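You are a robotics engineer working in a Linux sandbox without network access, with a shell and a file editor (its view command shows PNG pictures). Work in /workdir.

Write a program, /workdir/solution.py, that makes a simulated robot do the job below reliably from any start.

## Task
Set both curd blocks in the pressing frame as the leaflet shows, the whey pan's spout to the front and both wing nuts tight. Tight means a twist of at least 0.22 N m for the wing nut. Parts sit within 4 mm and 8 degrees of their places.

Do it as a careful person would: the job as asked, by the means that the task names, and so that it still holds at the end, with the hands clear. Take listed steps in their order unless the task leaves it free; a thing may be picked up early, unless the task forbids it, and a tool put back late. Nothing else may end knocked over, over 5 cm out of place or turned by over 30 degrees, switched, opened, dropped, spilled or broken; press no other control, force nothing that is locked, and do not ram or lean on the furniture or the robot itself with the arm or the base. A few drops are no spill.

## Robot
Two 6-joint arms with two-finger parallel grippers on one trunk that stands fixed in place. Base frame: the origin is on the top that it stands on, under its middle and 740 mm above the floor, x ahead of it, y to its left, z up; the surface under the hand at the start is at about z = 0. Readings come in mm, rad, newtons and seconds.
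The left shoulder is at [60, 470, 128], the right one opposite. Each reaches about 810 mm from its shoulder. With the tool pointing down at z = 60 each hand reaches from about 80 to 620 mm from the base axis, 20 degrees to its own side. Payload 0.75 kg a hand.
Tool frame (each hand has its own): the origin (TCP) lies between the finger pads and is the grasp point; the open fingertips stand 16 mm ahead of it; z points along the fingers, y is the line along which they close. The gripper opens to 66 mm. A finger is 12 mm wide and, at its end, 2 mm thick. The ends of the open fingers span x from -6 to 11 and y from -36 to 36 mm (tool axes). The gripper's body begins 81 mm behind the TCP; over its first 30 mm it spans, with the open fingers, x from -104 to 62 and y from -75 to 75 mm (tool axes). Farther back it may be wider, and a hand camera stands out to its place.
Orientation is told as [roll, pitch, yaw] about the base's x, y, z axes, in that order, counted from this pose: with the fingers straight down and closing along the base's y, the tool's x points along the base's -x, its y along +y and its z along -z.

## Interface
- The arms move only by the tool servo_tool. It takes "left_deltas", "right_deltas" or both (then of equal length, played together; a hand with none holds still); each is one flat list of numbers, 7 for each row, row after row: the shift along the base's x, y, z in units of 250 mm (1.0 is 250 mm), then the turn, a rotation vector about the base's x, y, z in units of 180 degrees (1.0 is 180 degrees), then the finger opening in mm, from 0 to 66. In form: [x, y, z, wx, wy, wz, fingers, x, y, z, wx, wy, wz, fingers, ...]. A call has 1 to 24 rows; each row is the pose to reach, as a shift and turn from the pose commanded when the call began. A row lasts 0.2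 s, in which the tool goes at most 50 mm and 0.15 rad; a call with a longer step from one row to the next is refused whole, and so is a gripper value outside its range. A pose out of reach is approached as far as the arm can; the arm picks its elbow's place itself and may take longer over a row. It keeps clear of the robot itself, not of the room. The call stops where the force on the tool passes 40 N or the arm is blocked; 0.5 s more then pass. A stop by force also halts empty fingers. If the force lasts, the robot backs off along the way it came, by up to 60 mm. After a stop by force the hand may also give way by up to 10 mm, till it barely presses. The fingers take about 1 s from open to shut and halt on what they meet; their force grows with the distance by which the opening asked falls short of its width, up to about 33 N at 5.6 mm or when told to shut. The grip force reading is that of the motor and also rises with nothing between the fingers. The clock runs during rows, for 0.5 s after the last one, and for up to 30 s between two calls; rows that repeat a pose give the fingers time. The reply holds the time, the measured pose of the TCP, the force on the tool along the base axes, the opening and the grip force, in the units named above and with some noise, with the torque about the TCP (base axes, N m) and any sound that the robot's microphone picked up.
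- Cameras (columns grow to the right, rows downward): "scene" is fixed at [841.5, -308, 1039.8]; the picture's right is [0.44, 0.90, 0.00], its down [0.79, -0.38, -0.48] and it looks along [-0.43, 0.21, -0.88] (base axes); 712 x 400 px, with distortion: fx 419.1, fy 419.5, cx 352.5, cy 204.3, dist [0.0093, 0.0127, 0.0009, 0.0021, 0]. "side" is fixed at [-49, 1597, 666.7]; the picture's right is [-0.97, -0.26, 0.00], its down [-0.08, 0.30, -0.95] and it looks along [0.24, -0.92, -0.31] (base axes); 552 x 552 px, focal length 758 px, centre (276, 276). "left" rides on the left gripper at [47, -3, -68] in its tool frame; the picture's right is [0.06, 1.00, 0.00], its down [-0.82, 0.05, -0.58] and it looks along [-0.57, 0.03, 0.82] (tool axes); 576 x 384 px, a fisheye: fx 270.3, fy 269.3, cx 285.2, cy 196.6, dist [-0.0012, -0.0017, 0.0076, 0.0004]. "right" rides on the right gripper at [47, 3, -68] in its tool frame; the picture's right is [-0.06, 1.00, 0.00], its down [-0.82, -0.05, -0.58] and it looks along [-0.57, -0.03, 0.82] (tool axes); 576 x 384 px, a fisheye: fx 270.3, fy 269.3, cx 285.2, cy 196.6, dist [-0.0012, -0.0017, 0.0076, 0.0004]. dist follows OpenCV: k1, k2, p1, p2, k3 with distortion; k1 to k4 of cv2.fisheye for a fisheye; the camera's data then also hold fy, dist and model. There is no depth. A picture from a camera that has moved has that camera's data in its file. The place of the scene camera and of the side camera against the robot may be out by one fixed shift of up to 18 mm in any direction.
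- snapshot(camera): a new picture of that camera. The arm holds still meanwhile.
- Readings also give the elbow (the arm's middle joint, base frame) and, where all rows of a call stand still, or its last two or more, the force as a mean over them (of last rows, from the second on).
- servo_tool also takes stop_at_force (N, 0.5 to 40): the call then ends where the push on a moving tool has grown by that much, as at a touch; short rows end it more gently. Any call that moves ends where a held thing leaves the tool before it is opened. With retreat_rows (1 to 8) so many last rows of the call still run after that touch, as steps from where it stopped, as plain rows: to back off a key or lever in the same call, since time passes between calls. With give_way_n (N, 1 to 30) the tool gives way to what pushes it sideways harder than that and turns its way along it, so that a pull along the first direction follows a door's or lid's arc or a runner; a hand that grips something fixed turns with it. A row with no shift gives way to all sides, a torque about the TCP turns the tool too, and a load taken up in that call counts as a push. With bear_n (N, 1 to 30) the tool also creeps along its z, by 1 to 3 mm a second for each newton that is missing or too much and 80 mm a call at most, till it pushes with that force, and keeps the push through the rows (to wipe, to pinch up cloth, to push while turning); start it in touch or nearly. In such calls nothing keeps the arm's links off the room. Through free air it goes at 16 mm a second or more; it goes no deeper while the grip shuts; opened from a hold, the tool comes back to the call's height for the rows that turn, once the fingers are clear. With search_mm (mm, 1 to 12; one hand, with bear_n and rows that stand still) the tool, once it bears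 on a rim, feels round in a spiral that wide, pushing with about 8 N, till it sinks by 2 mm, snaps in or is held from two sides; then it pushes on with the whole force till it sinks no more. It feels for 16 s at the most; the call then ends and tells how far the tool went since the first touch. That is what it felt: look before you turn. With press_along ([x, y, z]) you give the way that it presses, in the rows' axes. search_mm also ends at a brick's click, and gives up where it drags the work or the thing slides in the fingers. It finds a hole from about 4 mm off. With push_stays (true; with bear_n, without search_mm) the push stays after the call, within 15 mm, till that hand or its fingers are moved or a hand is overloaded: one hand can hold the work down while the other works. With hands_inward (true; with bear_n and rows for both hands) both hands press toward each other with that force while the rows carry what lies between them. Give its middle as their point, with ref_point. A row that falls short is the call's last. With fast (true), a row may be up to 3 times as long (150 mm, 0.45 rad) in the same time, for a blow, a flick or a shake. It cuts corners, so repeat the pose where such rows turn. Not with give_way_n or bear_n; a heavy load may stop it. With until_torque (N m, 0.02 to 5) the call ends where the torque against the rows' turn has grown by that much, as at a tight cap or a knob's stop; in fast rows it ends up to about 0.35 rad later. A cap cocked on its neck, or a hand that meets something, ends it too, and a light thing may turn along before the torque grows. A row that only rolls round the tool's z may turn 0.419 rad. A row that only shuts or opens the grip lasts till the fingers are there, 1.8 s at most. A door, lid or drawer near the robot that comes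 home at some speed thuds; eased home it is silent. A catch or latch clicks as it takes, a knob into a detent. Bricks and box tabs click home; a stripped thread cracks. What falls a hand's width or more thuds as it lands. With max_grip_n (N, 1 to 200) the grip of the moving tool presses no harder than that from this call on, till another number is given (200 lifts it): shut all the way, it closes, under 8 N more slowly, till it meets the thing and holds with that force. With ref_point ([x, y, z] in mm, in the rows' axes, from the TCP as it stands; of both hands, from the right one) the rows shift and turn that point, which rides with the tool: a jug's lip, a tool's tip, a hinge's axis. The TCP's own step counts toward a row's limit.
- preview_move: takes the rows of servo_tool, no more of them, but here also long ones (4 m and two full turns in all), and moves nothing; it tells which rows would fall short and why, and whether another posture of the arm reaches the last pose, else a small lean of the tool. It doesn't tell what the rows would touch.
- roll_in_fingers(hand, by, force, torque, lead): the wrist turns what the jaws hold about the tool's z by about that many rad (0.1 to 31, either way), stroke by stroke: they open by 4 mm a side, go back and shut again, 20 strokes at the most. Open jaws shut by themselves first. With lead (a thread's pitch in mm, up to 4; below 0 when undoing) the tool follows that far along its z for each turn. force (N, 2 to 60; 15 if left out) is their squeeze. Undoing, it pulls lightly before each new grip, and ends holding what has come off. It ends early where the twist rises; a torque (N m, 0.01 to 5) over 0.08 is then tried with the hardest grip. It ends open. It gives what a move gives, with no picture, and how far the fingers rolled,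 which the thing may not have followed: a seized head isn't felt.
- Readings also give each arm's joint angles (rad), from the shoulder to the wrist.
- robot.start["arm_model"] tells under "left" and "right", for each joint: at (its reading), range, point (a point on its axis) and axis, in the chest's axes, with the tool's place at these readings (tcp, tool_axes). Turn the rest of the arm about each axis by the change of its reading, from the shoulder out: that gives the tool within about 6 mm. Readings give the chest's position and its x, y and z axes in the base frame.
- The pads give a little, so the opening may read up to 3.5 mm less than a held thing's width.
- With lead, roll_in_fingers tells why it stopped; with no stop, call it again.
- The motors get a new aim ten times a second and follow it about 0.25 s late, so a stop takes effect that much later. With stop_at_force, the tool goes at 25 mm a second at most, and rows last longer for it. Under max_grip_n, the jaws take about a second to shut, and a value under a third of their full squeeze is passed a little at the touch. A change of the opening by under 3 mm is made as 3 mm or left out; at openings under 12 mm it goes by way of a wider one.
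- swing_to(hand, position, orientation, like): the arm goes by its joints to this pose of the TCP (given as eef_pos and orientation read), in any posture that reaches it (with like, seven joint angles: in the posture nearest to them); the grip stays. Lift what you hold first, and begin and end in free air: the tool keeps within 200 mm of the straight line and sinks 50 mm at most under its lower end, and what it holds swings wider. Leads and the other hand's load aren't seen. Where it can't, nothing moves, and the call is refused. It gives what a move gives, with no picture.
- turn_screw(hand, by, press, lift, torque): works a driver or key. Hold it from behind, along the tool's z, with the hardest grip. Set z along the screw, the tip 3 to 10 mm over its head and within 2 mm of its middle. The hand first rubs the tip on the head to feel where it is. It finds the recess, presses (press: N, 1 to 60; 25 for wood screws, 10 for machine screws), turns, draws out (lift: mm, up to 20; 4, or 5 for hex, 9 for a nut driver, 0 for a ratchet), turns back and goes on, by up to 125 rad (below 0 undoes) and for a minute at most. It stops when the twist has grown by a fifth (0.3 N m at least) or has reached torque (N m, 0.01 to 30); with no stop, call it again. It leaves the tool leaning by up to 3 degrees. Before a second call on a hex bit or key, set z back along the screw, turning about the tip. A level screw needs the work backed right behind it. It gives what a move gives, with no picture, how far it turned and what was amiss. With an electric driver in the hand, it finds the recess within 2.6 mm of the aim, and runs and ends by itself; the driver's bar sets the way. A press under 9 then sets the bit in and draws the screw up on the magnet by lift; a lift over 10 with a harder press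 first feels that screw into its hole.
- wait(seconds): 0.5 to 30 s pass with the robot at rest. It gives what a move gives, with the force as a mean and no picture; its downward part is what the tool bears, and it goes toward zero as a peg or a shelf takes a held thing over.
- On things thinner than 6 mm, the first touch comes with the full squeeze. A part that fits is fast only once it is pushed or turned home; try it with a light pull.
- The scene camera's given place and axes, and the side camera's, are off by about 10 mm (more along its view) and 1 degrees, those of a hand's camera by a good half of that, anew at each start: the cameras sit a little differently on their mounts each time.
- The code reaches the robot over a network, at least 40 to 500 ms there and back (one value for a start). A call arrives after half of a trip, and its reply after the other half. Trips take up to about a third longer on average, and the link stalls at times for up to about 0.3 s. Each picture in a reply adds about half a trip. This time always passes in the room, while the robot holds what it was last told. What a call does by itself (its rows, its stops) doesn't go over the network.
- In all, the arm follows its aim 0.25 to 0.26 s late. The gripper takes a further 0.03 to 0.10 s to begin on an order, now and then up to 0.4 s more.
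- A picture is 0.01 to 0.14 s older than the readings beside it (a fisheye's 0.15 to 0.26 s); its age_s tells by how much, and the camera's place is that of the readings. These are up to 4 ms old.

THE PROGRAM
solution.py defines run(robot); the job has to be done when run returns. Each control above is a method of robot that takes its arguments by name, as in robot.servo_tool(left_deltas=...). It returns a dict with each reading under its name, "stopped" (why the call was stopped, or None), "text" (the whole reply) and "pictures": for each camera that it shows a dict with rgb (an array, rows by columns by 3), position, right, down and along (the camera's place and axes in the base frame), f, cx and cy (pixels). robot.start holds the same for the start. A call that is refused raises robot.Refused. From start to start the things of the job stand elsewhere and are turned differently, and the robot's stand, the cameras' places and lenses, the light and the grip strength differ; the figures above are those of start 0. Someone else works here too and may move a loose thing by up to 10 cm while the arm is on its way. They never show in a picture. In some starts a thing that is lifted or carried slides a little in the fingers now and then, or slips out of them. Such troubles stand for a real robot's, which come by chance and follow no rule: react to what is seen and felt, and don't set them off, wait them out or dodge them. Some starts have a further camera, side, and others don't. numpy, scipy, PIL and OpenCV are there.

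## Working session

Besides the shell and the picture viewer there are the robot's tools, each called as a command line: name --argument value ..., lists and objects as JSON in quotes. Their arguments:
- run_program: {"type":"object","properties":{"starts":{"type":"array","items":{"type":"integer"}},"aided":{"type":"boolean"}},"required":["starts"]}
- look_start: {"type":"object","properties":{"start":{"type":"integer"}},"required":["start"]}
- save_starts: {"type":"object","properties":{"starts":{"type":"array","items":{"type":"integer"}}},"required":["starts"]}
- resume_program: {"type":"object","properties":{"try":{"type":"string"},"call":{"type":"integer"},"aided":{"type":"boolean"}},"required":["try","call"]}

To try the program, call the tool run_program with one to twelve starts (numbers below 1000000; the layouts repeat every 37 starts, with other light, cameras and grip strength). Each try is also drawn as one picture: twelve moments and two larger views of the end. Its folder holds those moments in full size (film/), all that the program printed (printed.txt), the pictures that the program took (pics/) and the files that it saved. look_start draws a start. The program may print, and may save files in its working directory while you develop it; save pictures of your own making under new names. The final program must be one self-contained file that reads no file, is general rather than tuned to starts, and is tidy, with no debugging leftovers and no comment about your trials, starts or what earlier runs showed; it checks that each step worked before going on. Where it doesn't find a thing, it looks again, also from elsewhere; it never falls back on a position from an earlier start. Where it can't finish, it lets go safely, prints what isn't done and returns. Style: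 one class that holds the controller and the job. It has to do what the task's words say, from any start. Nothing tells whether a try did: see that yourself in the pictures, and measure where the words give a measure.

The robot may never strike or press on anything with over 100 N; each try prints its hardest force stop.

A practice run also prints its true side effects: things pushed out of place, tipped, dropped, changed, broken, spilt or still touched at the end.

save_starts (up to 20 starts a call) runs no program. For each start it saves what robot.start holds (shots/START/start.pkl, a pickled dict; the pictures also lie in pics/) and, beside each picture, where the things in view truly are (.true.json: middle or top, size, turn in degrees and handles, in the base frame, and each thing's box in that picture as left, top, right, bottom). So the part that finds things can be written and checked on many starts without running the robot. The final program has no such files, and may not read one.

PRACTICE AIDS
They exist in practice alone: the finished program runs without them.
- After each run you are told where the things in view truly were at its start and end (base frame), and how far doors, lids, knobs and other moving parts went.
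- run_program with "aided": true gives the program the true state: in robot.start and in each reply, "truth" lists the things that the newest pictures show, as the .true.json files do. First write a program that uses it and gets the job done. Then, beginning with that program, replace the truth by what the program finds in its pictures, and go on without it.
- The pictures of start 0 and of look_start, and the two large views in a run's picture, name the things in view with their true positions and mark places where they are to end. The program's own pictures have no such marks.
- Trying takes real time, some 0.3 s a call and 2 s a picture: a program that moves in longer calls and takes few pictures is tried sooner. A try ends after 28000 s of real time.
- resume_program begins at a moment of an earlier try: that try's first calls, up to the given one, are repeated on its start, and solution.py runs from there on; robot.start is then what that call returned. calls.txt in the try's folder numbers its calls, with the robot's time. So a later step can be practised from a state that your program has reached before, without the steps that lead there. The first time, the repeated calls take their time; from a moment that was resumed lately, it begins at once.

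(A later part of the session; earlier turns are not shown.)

```bash
cd /workdir; cat src/1_helpers.py src/2_models.py
```

```text
"""Sets two curd blocks in the cheese pressing frame, as its leaflet shows.

The hand cameras match the outlines of the parts against solid models. One Kalman filter
holds the poses of all parts together with the errors of the arms and of the camera mounts.
Each part is taken with a grip planned against those models, lined up over its seat by sight,
lowered, let go and checked. Lengths are in mm, angles in rad.
"""
import contextlib
import itertools
from types import SimpleNamespace as Record

import cv2
import numpy as np
from scipy.spatial import ConvexHull
from scipy.spatial.transform import Rotation

# ---------------------------------------------------------------- rigid motions

X_AXIS, Y_AXIS, Z_AXIS = np.eye(3)


def pose(position=(0, 0, 0), rotation=np.eye(3)):
    result = np.eye(4)
    result[:3, :3], result[:3, 3] = rotation, position
    return result


def shift(x=0.0, y=0.0, z=0.0):
    return pose((x, y, z))


def turn(axis, angle=1.0):
    return pose(rotation=cv2.Rodrigues(np.asarray(axis, float) * angle)[0])


def inverse(frame):
    return pose(-frame[:3, 3] @ frame[:3, :3], frame[:3, :3].T)


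def carry(frame, points):
    return points @ frame[:3, :3].T + frame[:3, 3]


def nudged(frame, change):
    """The frame shifted by change[:3] and turned about its own origin by change[3:]."""
    return pose(frame[:3, 3] + change[:3], turn(change[3:])[:3, :3] @ frame[:3, :3])


def difference(goal, frame):
    """The change that nudges frame onto goal."""
    spin = Rotation.from_matrix(goal[:3, :3] @ frame[:3, :3].T).as_rotvec()
    return np.r_[goal[:3, 3] - frame[:3, 3], spin]


def steps_between(start, goal, distance, angle):
    """Poses along the straight way from start to goal, at most so far apart."""
    change = difference(goal, start)
    count = int(max(np.linalg.norm(change[:3]) / distance, np.linalg.norm(change[3:]) / angle)) + 1
    return [nudged(start, change * (k + 1) / count) for k in range(count)]


def cross_matrix(v):
    return np.array([[0, -v[2], v[1]], [v[2], 0, -v[0]], [-v[1], v[0], 0]])


def unit(v):
    return v / (np.linalg.norm(v, axis=-1, keepdims=True) + 1e-12)


def heading(frame):
    return np.arctan2(frame[1, 0] - frame[0, 1], frame[0, 0] + frame[1, 1])


def lean(frame):
    return np.arccos(np.clip(frame[2, 2], -1, 1))


def wrapped(angle, period=2 * np.pi):
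    return (angle + period / 2) % period - period / 2


# ---------------------------------------------------------------- solids

TABLE, WOOD, STEEL, BLUE, WHITE, CREAM, RED, BLACK, BRASS, SHINY, OTHER = range(11)


def bounded(points, **fields):
    middle = (points.min(0) + points.max(0)) / 2
    size = np.linalg.norm(points - middle, axis=1).max()
    return Record(points=points, middle=middle, size=size, **fields)


def hull(points, material):
    """A convex solid, with its faces as planes and its edges with the two faces at each."""
    points = np.array(points, float)
    shell = ConvexHull(points)
    ends, faces = [], []
    for i, neighbours in enumerate(shell.neighbors):
        for corner, j in enumerate(neighbours):
            if j > i and shell.equations[i, :3] @ shell.equations[j, :3] < 0.9999:
                ends.append(points[np.delete(shell.simplices[i], corner)])
                faces.append(shell.equations[[i, j]])
    return bounded(points, material=material, radius=None, ends=np.array(ends),
                   faces=np.array(faces), planes=np.unique(shell.equations.round(6), axis=0))


def box(xs, ys, zs, material, bevel=0.0):
    corners = np.array(list(itertools.product(xs, ys, zs)), float)
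    inward = np.sign(corners.mean(0) - corners) * bevel
    return hull(np.vstack([corners + inward * keep for keep in 1 - np.eye(3)]), material)


def tube(radius, zs, material, bore=0.0, at=(0, 0)):
    """An upright cylinder, hollow if it has a bore."""
    angles = np.arange(12) * np.pi / 6
    rim = at + radius * np.c_[np.cos(angles), np.sin(angles)]
    points = np.vstack([np.c_[rim, np.full(12, z)] for z in zs])
    return bounded(points, material=material, radius=radius, bore=bore, zs=zs,
                   at=np.array(at, float))


def chamfered(radius, zs, material, bevel, at=(0, 0)):
    return [tube(radius, (zs[0] + bevel, zs[1] - bevel), material, at=at),
            tube(radius - bevel, zs, material, at=at)]


def shape(solids, ragged=0.0, distinct=np.inf, **fields):
    """A body of several solids, whose upper and lower edges may be uneven by ragged. Its outline
    stands out against the background up to the height distinct."""
    points = np.vstack([solid.points for solid in solids])
    return bounded(points, solids=solids, ragged=ragged, distinct=distinct, **fields)


def circle_span(radius, start, rays):
    a, b = (rays[:, :2] ** 2).sum(1) + 1e-12, rays[:, :2] @ start
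    square = b * b - a * (start @ start - radius ** 2)
    root = np.sqrt(np.maximum(square, 0))
    return np.where(square > 0, (-b - root) / a, 1e9), np.where(square > 0, (root - b) / a, -1e9)


def ray_span(solid, eye, rays):
    """Where each ray enters and leaves the solid; it misses if it leaves first."""
    if solid.radius is None:
        slope = rays @ solid.planes[:, :3].T + 1e-12
        reach = -(solid.planes[:, :3] @ eye + solid.planes[:, 3]) / slope
        return np.where(slope < 0, reach, -1e9).max(1), np.where(slope > 0, reach, 1e9).min(1)
    caps = (np.array(solid.zs)[:, None] - eye[2]) / (rays[:, 2] + 1e-12)
    enter, leave = circle_span(solid.radius, eye[:2] - solid.at, rays)
    enter, leave = np.maximum(enter, caps.min(0)), np.minimum(leave, caps.max(0))
    if solid.bore:
        near, far = circle_span(solid.bore, eye[:2] - solid.at, rays)
        enter = np.where((near <= enter) & (enter <= far), far, enter)
    return enter, leave


def aimed_at(ball, eye, rays):
    way = ball.middle - eye
    square = way @ way - ball.size ** 2
    return np.nonzero(rays @ way > (np.sqrt(square) if square > 0 else -1e9))[0]


def cast(eye, rays, bodies):
    """For each ray the material that it meets first, and which of the (shape, pose) bodies."""
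    depth = eye[2] / np.maximum(-rays[:, 2], 1e-6)
    material, owner = np.full(len(rays), TABLE), np.full(len(rays), -1)
    for number, (form, frame) in enumerate(bodies):
        start, ways = carry(inverse(frame), eye), rays @ frame[:3, :3]
        near = aimed_at(form, start, ways)
        ways = ways[near]
        for solid in form.solids if len(near) else ():
            some = aimed_at(solid, start, ways)
            if len(some):
                enter, leave = ray_span(solid, start, ways[some])
                hit = (0 < enter) & (enter < leave) & (enter < depth[near[some]])
                which = near[some[hit]]
                depth[which], material[which], owner[which] = enter[hit], solid.material, number
    return material, owner


def silhouette(solid, eye, spacing):
    """Points on the solid's outline as seen from eye, with tangents and outward directions."""
    pieces, lines = [], []
    if solid.radius is None:
        front = solid.faces[..., :3] @ eye + solid.faces[..., 3] > 0
        edge = front[:, 0] != front[:, 1]
        lines = list(zip(solid.ends[edge], solid.faces[edge, :, :3].sum(1)))
    else:
        for radius, sign in ((solid.radius, 1), (solid.bore, -1))[:2 if solid.bore else 1]:
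            angles = np.linspace(0, 2 * np.pi, max(8, int(6.3 * radius / spacing)), False)
            out = np.c_[np.cos(angles), np.sin(angles), 0 * angles]
            for z, cap in zip(solid.zs, (-Z_AXIS, Z_AXIS)):
                points = np.r_[solid.at, z] + radius * out
                edge = (sign * ((eye - points) * out).sum(1) > 0) != ((eye - points) @ cap > 0)
                along = out[edge][:, [1, 0, 2]] * (-1, 1, 0)
                pieces.append(np.c_[points[edge], along, sign * out[edge] + cap])
        way = eye[:2] - solid.at
        for side in (-1, 1) if np.hypot(*way) > solid.radius else ():
            angle = np.arctan2(way[1], way[0]) + side * np.arccos(solid.radius / np.hypot(*way))
            out = np.array([np.cos(angle), np.sin(angle), 0])
            lines.append((np.array([(*solid.at, z) for z in solid.zs]) + solid.radius * out, out))
    for (first, last), out in lines:
        length = np.linalg.norm(last - first)
        count = int(length / spacing + 0.6)
        piece = np.empty((count, 9))
        piece[:, :3] = first + (last - first) * (np.arange(count)[:, None] + 0.5) / max(count, 1)
        piece[:, 3:6], piece[:, 6:] = (last - first) / length, out
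        pieces.append(piece)
    return np.vstack(pieces + [np.empty((0, 9))])


def solid_distance(solid, points):
    """How far the points are outside the solid; a little too small beside its corners."""
    if solid.radius is None:
        return (points @ solid.planes[:, :3].T + solid.planes[:, 3]).max(1)
    radial = np.hypot(points[:, 0] - solid.at[0], points[:, 1] - solid.at[1])
    side = np.maximum(radial - solid.radius, solid.bore - radial if solid.bore else -1e9)
    return np.maximum(side, np.maximum(solid.zs[0] - points[:, 2], points[:, 2] - solid.zs[1]))


def obstacles(bodies):
    """The solids of the (shape, pose) bodies, each with the box that holds it."""
    parts = [(solid, frame) for form, frame in bodies for solid in form.solids]
    corners = [carry(frame, solid.points) for solid, frame in parts]
    return Record(parts=[(solid, inverse(frame)) for solid, frame in parts],
                  low=np.array([points.min(0) for points in corners]) - 2,
                  high=np.array([points.max(0) for points in corners]) + 2)


def clearance(points, around, enough):
    """The least distance of the points from the obstacles around, at most enough."""
    planes = np.ascontiguousarray(points.T)
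    gaps = np.maximum(around.low - planes.max(1), planes.min(1) - around.high).max(1)
    for index in np.argsort(gaps):
        if gaps[index] >= enough:
            break
        low, high = around.low[index, :, None], around.high[index, :, None]
        near = np.maximum(low - planes, planes - high).max(0) < enough
        if near.any():
            solid, view = around.parts[index]
            enough = min(enough, solid_distance(solid, carry(view, points[near])).min())
    return enough


def skin(solids, spacing):
    """Points spread over the surfaces of the solids."""
    points = []
    for solid in solids:
        low, high = solid.points.min(0), solid.points.max(0)
        axes = [np.linspace(a, b, int((b - a) / spacing) + 2) for a, b in zip(low, high)]
        grid = np.stack(np.meshgrid(*axes), -1).reshape(-1, 3)
        depth = solid_distance(solid, grid)
        points += [grid[(depth < 0.01) & (depth > -spacing * 0.7)], solid.points]
        for first, last in solid.ends if solid.radius is None else ():
            points.append(np.linspace(first, last, int(np.linalg.norm(last - first) / spacing) + 2))
    return np.unique(np.vstack(points).round(1), axis=0)


# ---------------------------------------------------------------- the things on the table

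SIDES = (-1, 1)
STUD_Y, SHOULDER_Z, BAR_TOP, STUD_TOP = 108.0, 136.5, 154.5, 167.0
RING_Y = 48.0
WING = ((9, 2.5), (18.5, 7), (25, 17.7), (23, 24.5), (15, 25), (8, 13))

# Each part has its origin under its middle, with y along its length. Its outline repeats after
# a turn by period, which is 0 for round parts.
SHAPES = {
    'frame': shape(
        [box((-60, 60), (-135, 135), (0, 20), WOOD, 2)]
        + [tube(radius, zs, SHINY, at=(0, side * STUD_Y)) for side in SIDES
           for radius, zs in ((8, (20, SHOULDER_Z)), (4.9, (SHOULDER_Z, STUD_TOP - 1.5)),
                              (4.2, (STUD_TOP - 1.5, STUD_TOP)))]
        + [tube(3, (20, 29), SHINY, at=(a * x, b * y))
           for x, y in ((46, 60), (24, 94)) for a in SIDES for b in SIDES],
        count=1, period=np.pi),
    'leaflet': shape(
        [box((-93, 96), (-210, 210), (0, 3), WHITE),
         hull([(x, side * 210, z) for side in SIDES
               for x, z in ((-96, 2), (-93, 0), (93, 265), (96, 263))], WHITE),
         hull([(x, side * 130, z) for side in SIDES
               for x, z in ((-90, 0), (85, 245), (85, 0))], OTHER)],
        distinct=70, count=1, period=2 * np.pi),
    'pan': shape(
        [box((-39, 39), (-87, 87), (0, 4), STEEL), box((39, 41), (-89, 89), (0, 18), STEEL),
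         box((-75, -39), (-9, 9), (0, 2), STEEL)]
        + [box(xs, (side * y0, side * y1), (0, top), STEEL) for side in SIDES
           for xs, y0, y1, top in (((-39, 39), 87, 89, 18), ((-41, -39), 9, 89, 18),
                                   ((-75, -41), 9, 11, 11))],
        count=1, period=2 * np.pi),
    'bar': shape(
        [box((-18, 18), (-128, 128), (0, 18), WOOD, 1)]
        + [tube(6, (-0.05, 18.05), OTHER, at=(0, side * STUD_Y)) for side in SIDES],
        count=1, period=np.pi),
    'guide': shape(
        [tube(37, (0, 9), BLUE, 31, (0, side * RING_Y)) for side in SIDES]
        + [box((-12, 12), (-16, 16), (0, 9), BLUE), box((-15, 15), (-5.3, 5.3), (9, 30), BLUE)],
        count=1, period=np.pi),
    'mould': shape([tube(29.5, (0, 66), WHITE, 27), tube(27, (0, 4), WHITE)], count=2, period=0),
    'curd': shape(chamfered(24.5, (0, 46), CREAM, 2), count=2, period=0),
    'follower': shape([tube(25, (0, 12), BLUE)] + chamfered(9.5, (9, 36), BLUE, 1),
                      count=2, period=0),
    'spring': shape([tube(14, (4, 37.5), RED, 11)], ragged=2.0, count=2, period=0),
    'pad': shape([tube(17, (8, 18), BLACK), tube(10, (0, 8), BLACK)], count=2, period=0),
    'nut': shape(
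        [tube(radius, (0, top), BRASS, 5.5) for radius, top in ((9, 13.5), (10, 6.8), (11.1, 1.5))]
        + [hull([(x, side * y, z) for x in (-2.4, 2.4) for y, z in WING], BRASS) for side in SIDES],
        count=2, period=np.pi),
}
TABLE_TOP = ((-40, -650), (780, 650))

# How each part is handled. A grip is a point of the part, the direction along which the fingers
# close, counted from its y, and its width there. Rims are the heights over its place at which the
# part may catch on its way down, with so much play to the side. It is let go at the height drop.
ACROSS = np.pi / 2
HANDLING = {kind: Record(grips=grips, force=force, sag=sag, rims=rims, drop=drop, play=play)
            for kind, grips, force, sag, rims, drop, play in (
    ('pan', [((40, 0, 11), side * ACROSS, 2) for side in SIDES], 200, 0.010, [9], 0, 2),
    ('guide', [((0, 0, 19), 0, 10.6), ((0, 0, 19), ACROSS, 30)], 20, 0.001, [14], 0, 2),
    ('mould', [((0, 0, 50), 0, 59)], 12, 0.001, [9], 0, 1.5),
    ('curd', [((0, 0, 42), 0, 49)], 4, 0.003, [62], 31, 2.5),
    ('follower', [((0, 0, 29), 0, 19)], 15, 0.001, [16], 1.5, 2),
    ('spring', [((0, 0, 28), 0, 28)], 12, 0.001, [24], 2, 1.5),
    ('pad', [((0, 0, 13), 0, 34)], 12, 0.001, [8], 1, 1),
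    ('bar', [((0, 0, 10), ACROSS, 36)], 200, 0.004, [30.5, 19], 1, 1),
    ('nut', [((0, 0, 10), ACROSS + side * np.pi / 8, 18.6) for side in SIDES]
     + [((0, 17, 17), side * ACROSS, 4.8) for side in SIDES], 25, 0.001, [3], -1.2, 1.3))}
SKINS = {kind: skin(SHAPES[kind].solids, 8) for kind in HANDLING}
SOLES = {kind: points[points[:, 2] < points[:, 2].min() + 2] * (1, 1, 0)
         for kind, points in SKINS.items()}

# For parts that can topple: the angles about their y at which they then rest, and the height
# and the width at which they are gripped along their y to be stood up again.
TOPPLING = {kind: Record(rests=np.radians(rests), height=height, width=width)
            for kind, rests, height, width in (
    ('mould', [90], 33, 59), ('curd', [90], 23, 49), ('follower', [123], 6, 50),
    ('spring', [90], 20, 28), ('pad', [49, 90, 180], 13, 34), ('nut', [100], 19, 49))}


def on_table(spots):
    return np.all((spots > TABLE_TOP[0]) & (spots < TABLE_TOP[1]), -1)


def squeezed_curd(opening):
    """A curd block as it looks between fingers that are so far apart."""
    angles = np.arange(32) * np.pi / 16
    oval = np.c_[np.cos(angles), np.sin(angles) * min((opening + 1) / 49, 1)]
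    rims = [np.c_[radius * oval, np.full(32, z)]
            for radius, z in ((22.5, 0), (24.5, 2), (24.5, 44), (22.5, 46))]
    return shape([hull(np.vstack(rims), CREAM)], period=0)


def resting(kind, angle):
    """The pose of a part that lies on the table at this angle, its middle over the origin."""
    frame = turn(Y_AXIS, angle) @ shift(*-SHAPES[kind].middle)
    return shift(z=-carry(frame, SHAPES[kind].points)[:, 2].min()) @ frame


def raised(angle):
    """The angle at which a toppled part is put down next: upright, or a quarter turn nearer."""
    return angle - np.sign(angle) * ACROSS if abs(angle) > 1.66 else 0.0


def toppled(frame):
    return lean(frame) > 0.4


# ---------------------------------------------------------------- the robot

SHOULDERS = {'left': (60, 470, 128), 'right': (60, -470, 128)}
JOINT_SIGNS = {'left': (-1, 1, 1, -1, 1, -1), 'right': (1, 1, 1, 1, 1, 1)}
LINKS = ((0, 0, 0), (0, 0, 0), (59.55, 0, 300), (0, 0, 300), (0, 0, 0), (0, 0, 0))
JOINT_AXES = (Z_AXIS, Y_AXIS, Y_AXIS, Z_AXIS, Y_AXIS, Z_AXIS)
WRIST_TO_TOOL = 199.8
JOINT_RANGE = np.array([(-2.6, 2.6), (-1.7, 1.2), (0.42, 3.0), (-1.3, 1.3), (0.35, 2.16),
                        (-3.0, 3.0)])
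DOWNWARD = turn(Y_AXIS, np.pi)
FULL_OPENING = 66.0
FIXTURES = shape([tube(40, (0, 80), OTHER, at=(20, 0)), tube(22, (80, 900), OTHER, at=(20, 0))]
                 + [tube(radius, (0, top), OTHER, at=SHOULDERS[side][:2]) for side in SHOULDERS
                    for radius, top in ((100, 12), (65, 170))])
NO_GO = {side: tube(90, (0, 190), OTHER, at=SHOULDERS[side][:2]) for side in SHOULDERS}

# The fingers, with y counted outward from the gripping face, and the rest of the hand.
FINGER_SECTIONS = ((16, -1, 9.2, 0, 1.5), (-30, -16.6, 18.2, 4, 20.7), (-50, -25, 26, 5, 30))
FINGERS = {side: shape(
    [hull([(x, side * y, z) for z, x0, x1, y0, y1 in FINGER_SECTIONS
           for x in (x0, x1) for y in (y0, y1)], OTHER),
     box((-26, 28), (side * 1, side * 32), (-76, -44), OTHER, 4)]) for side in SIDES}
FINGER_EDGES = (((-0.8, -0.2, 15.6), (9.2, 0, 16), 1, 8),
                ((-0.8, -0.2, 15.6), (-16.6, 3.96, -30), -1, 24),
                ((9.2, 0.28, 16), (15.5, 14.6, -16.2), 1, 18))
PALM = shape([box(*spans, OTHER) for spans in (
    ((-112, -55), (-27, 27), (-145, -98)), ((-55, -30), (-20, 20), (-142, -120)),
    ((-30, 30), (-20, 20), (-145, -75)), ((-24, 24), (-77, 77), (-103, -74)),
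    ((30, 70), (-14, 14), (-102, -70)), ((-36, 36), (-36, 36), (-236, -145)))])
FINGER_SKINS = {side: skin(FINGERS[side].solids, 7) for side in SIDES}
PALM_SKIN = skin(PALM.solids, 14)
LIMB = shape([box((-28, 28), (-32, 32), (-300, 0), OTHER)])
FOREARM_SKIN = skin(LIMB.solids, 28)
PAD_MIDDLE = np.array([3.5, 0, 10])
LONGEST_REACH = 596.0

# A joint turns only once its motor's aim leads it by its sag, plus or minus its friction. These
# are the first guesses of both, the doubt about them, and the scatter from move to move.
LEADS = np.array([(0, 3), (-19, 16), (-6, 7), (0, 1.7), (0, 3.8), (0, 2)]) * 1e-3
LEAD_DOUBT = np.array([(0.5, 1.2), (7, 5), (3, 2), (0.5, 0.7), (1.5, 1.5), (0.5, 0.7)]) * 1e-3
LEAD_SCATTER = np.array([2, 3, 4, 2.5, 4, 3]) * 1e-3


def ways_to_hold(kind):
    """Poses of the tool in the part's axes, leaning about the line along which it closes."""
    grips, own = [], obstacles([(SHAPES[kind], np.eye(4))])
    for number, (point, angle, width) in enumerate(HANDLING[kind].grips):
        opening = min(width + 15, FULL_OPENING)
        hand = np.vstack([PALM_SKIN] + [FINGER_SKINS[s] + (0, s * opening / 2, 0) for s in SIDES])
        for tilt in np.radians(np.arange(-48, 49, 8)):
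            tool = (shift(*point) @ turn(Z_AXIS, angle) @ turn(Y_AXIS, tilt) @ DOWNWARD
                    @ shift(*-PAD_MIDDLE))
            for rise in range(5):
                if clearance(carry(shift(z=rise) @ tool, hand), own, 2) > 0.9:
                    grips.append(Record(tool=shift(z=rise) @ tool, width=width, opening=opening,
                                        axial=not (tilt or point[1]), give=5 * (kind == 'curd'),
                                        cost=0.6 * abs(tilt) + 1.2 * tilt ** 2 + 0.1 * number))
                    break
    return sorted(grips, key=lambda grip: grip.cost)


def ways_to_right(kind):
    """Poses of the tool in the axes of a toppled part, from all round its y."""
    width, point = TOPPLING[kind].width, shift(z=TOPPLING[kind].height)
    return [Record(tool=point @ turn(Y_AXIS, tilt) @ DOWNWARD @ shift(*-PAD_MIDDLE - back * Z_AXIS),
                   width=width, opening=min(width + 15, FULL_OPENING), cost=0.1 * back,
                   give=5 * (kind == 'curd'))
            for back in (0, 2, 5) for tilt in np.radians(np.arange(-180, 180, 9))]


GRIPS = {kind: ways_to_hold(kind) for kind in HANDLING}
RIGHTING_GRIPS = {kind: ways_to_right(kind) for kind in TOPPLING}


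def chain(side, joints):
    """The frame of each link, and last that of the tool."""
    frames = [pose(SHOULDERS[side])]
    for link, axis, angle in zip(LINKS, JOINT_AXES, joints):
        frames.append(frames[-1] @ pose(link) @ turn(axis, angle))
    return frames[1:] + [frames[-1] @ shift(z=WRIST_TO_TOOL)]


def joint_twists(frames):
    """What a turn of each joint does to the tool, as columns (motion at the origin, turn)."""
    axes = np.array([frame[:3, :3] @ axis for frame, axis in zip(frames, JOINT_AXES)])
    return np.c_[np.cross([frame[:3, 3] for frame in frames[:6]], axes), axes].T


def solve_joints(side, tool):
    """The joint angles for a pose of the tool, with the arm stretched if it is out of reach."""
    wrist = tool[:3, 3] - WRIST_TO_TOOL * tool[:3, 2] - SHOULDERS[side]
    upper, fore = np.hypot(LINKS[2][0], LINKS[2][2]), LINKS[3][2]
    kink, waist = np.arctan2(LINKS[2][0], LINKS[2][2]), np.arctan2(wrist[1], wrist[0])
    bend = np.arccos(np.clip((wrist @ wrist - upper ** 2 - fore ** 2) / (2 * upper * fore), -1, 1))
    pitch = (np.arctan2(np.hypot(wrist[0], wrist[1]), wrist[2])
             - np.arctan2(fore * np.sin(bend), upper + fore * np.cos(bend)))
    rest = (turn(Z_AXIS, waist) @ turn(Y_AXIS, pitch + bend)).T @ tool
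    return np.array([waist, pitch - kink, bend + kink, np.arctan2(rest[1, 2], rest[0, 2]),
                     lean(rest), np.arctan2(rest[2, 1], -rest[2, 0])])


def joint_loads(side, joints):
    """For each joint the factors on its sag and on its friction in this posture."""
    reach = np.linalg.norm(chain(side, joints)[4][:2, 3] - SHOULDERS[side][:2])
    factors = np.ones((6, 2))
    factors[1] = (reach - 60) / 340, (reach + 120) / 520
    return factors


def reachable(side, frame, grip=np.eye(4)):
    """The frame, leaning outward if the arm cannot otherwise have its tool at this grip on it."""
    for _ in range(6):
        tool = frame @ grip
        wrist = tool[:3, 3] - WRIST_TO_TOOL * tool[:3, 2] - SHOULDERS[side]
        angle = max((np.linalg.norm(wrist) - LONGEST_REACH) / WRIST_TO_TOOL,
                    solve_joints(side, tool)[4] - 2.08)
        if angle < 0.001:
            break
        frame = nudged(frame, np.r_[0, 0, 0, unit(np.cross(tool[:3, 2], wrist)) * min(angle, 0.3)])
    return frame


def nearest_posture(side, frame, grip=np.eye(4)):
    joints = solve_joints(side, reachable(side, frame, grip) @ grip)
    return np.clip(joints, JOINT_RANGE[:, 0] + 0.05, JOINT_RANGE[:, 1] - 0.05)


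def within_range(joints, margin=0.0):
    return bool(np.all((joints > JOINT_RANGE[:, 0] + margin)
                       & (joints < JOINT_RANGE[:, 1] - margin)))


# ---------------------------------------------------------------- pictures

# Material and weight, then mean and spread of log brightness, log red/green and log blue/green,
# all counted from the colour of the table.
COLOURS = (
    (TABLE, .65, (-.1, 0, 0), (.2, .026, .03)),
    (TABLE, .25, (.12, .03, .03), (.15, .028, .03)),
    (TABLE, .1, (-.6, -.02, -.03), (.3, .035, .045)),
    (WOOD, .2, (-.6, .33, -.35), (.28, .04, .07)),
    (WOOD, .45, (.14, .29, -.2), (.2, .035, .05)),
    (WOOD, .35, (.3, .23, -.13), (.15, .055, .045)),
    (STEEL, .25, (-.6, .09, .08), (.35, .035, .04)),
    (STEEL, .75, (.08, .1, .115), (.22, .025, .027)),
    (BLUE, .6, (-.38, -.39, .62), (.3, .09, .07)),
    (BLUE, .4, (-.07, -.23, .5), (.22, .09, .08)),
    (WHITE, .2, (-.35, .11, .08), (.3, .028, .035)),
    (WHITE, .8, (.3, .11, .1), (.19, .028, .035)),
    (CREAM, .45, (.2, .14, -.04), (.25, .028, .04)),
    (CREAM, .55, (.56, .11, .11), (.14, .03, .065)),
    (RED, .7, (-.6, .97, .04), (.25, .12, .06)),
    (RED, .3, (-.45, .7, .06), (.2, .17, .06)),
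    (BLACK, .4, (-1.1, .11, .12), (.35, .045, .05)),
    (BLACK, .6, (-.4, .12, .14), (.24, .026, .028)),
    (BRASS, .5, (-.97, .28, -.99), (.33, .07, .22)),
    (BRASS, .5, (-.24, .23, -.53), (.3, .065, .2)),
    (SHINY, 1, (-.35, .1, .05), (.55, .07, .1)),
)
ANY_COLOUR = 3.0
IMAGE_CIRCLE = 281
CELL = 4


def project(lens, points):
    """The fisheye's pixels for points in the camera's axes."""
    radial = np.hypot(points[..., 0], points[..., 1]) + 1e-9
    angle = np.arctan2(radial, points[..., 2])
    square = np.minimum(angle ** 2, 2.0)
    scale = angle * (1 + square * np.polyval(lens['dist'][3::-1], square)) / radial
    return points[..., :2] * scale[..., None] * (lens['f'], lens['fy']) + (lens['cx'], lens['cy'])


def pixel_rays(lens, pixels):
    focal = np.array([lens['f'], lens['fy']])
    plane = (pixels - (lens['cx'], lens['cy'])) / focal
    for _ in range(3):
        angle = np.linalg.norm(plane, axis=-1, keepdims=True) + 1e-9
        rays = np.concatenate([plane * np.sin(angle) / angle, np.cos(angle)], -1)
        plane = plane + (pixels - project(lens, rays)) / focal
    return rays


def camera_frame(picture):
    left, _, right = np.linalg.svd(np.array([picture[k] for k in ('right', 'down', 'along')]).T)
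    return pose(picture['position'], left @ right)


def colour_features(rgb):
    logs = np.log(cv2.GaussianBlur(rgb.astype(np.float32), (0, 0), 0.7) + 4)
    return np.dstack([logs.mean(2), logs[..., 0] - logs[..., 1], logs[..., 2] - logs[..., 1]])


def likelihoods(features):
    """For each material how likely each pixel's colour is."""
    result = np.zeros((OTHER + 1,) + features.shape[:2], np.float32)
    planes = np.ascontiguousarray(np.moveaxis(features, 2, 0), np.float32)
    for material, weight, mean, spread in COLOURS:
        square = sum(np.square((plane - m) / s) for plane, m, s in zip(planes, mean, spread))
        result[material] += float(weight / np.prod(spread)) / np.square(np.square(1 + square / 5))
    result[OTHER] = ANY_COLOUR
    return result


def contrast(shot, first, second, pixels):
    """From 1 where the pixels show the first material to -1 where they show the second."""
    column, row = np.rint(np.moveaxis(pixels, -1, 0)).astype(int)
    height, width = shot.image.shape[:2]
    row, column = np.clip(row, 0, height - 1), np.clip(column, 0, width - 1)
    first, second = shot.likely[first, row, column], shot.likely[second, row, column]
    return (first - second) / (first + second + ANY_COLOUR)


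def in_view(shot, pixels):
    """Which pixels lie in the picture and are not covered by the fingers."""
    column, row = (np.moveaxis(pixels, -1, 0) // CELL).astype(int)
    height, width = shot.open.shape
    return shot.open[np.clip(row, 0, height - 1), np.clip(column, 0, width - 1)]


def sharp_edges(shot, pixels, normals, by_hue):
    """How far along each normal the nearest steep change of colour lies, to a part of a pixel.
    Where by_hue is set, changes between shades of grey do not count."""
    steps = np.arange(-3.5, 3.6, 0.5)
    where = (pixels[:, None] + normals[:, None] * steps[:, None]).astype(np.float32)
    colours = cv2.remap(shot.image, where, None, cv2.INTER_LINEAR, borderMode=cv2.BORDER_REPLICATE)
    change = colours[:, 11] - colours[:, 3]
    change = unit(change - np.outer(change @ shot.grey * by_hue, shot.grey))
    slope = ((colours[:, 2:] - colours[:, :-2]) * change[:, None]).sum(2)
    peak = slope[:, 3:10].argmax(1) + 3
    window = peak[:, None] + np.arange(-3, 4)
    slope = np.take_along_axis(slope, window, 1)
    weight = np.maximum(slope - 0.5 * slope[:, 3:4], 0) + 1e-6
    return (weight * steps[window + 1]).sum(1) / weight.sum(1)


def match_edges(shot, outline, reach):
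    """Seeks, along each normal of the outline, the step from its inner to its outer material."""
    steps = np.arange(-reach - 3, reach + 4)
    where = outline.pixels[:, None] + outline.normals[:, None] * steps[:, None]
    sign = contrast(shot, outline.inner[:, None], outline.outer[:, None], where)
    band = sign[:, :-2] + sign[:, 1:-1] + sign[:, 2:]
    score, steps = (band[:, :-4] - band[:, 4:]) / 6, steps[3:-3]
    best = (score * np.exp(-0.25 * (steps / reach) ** 2)).argmax(1)
    outline.score = score[np.arange(len(best)), best]
    rough = outline.pixels + outline.normals * steps[best, None]
    pair = np.sort([outline.inner, outline.outer], 0)
    by_hue = (pair[0] < STEEL) & (pair[1] == STEEL) | (pair[0] == BLUE) & (pair[1] == WHITE)
    fine = sharp_edges(shot, rough, outline.normals, by_hue)
    outline.found = rough + outline.normals * fine[:, None]
```

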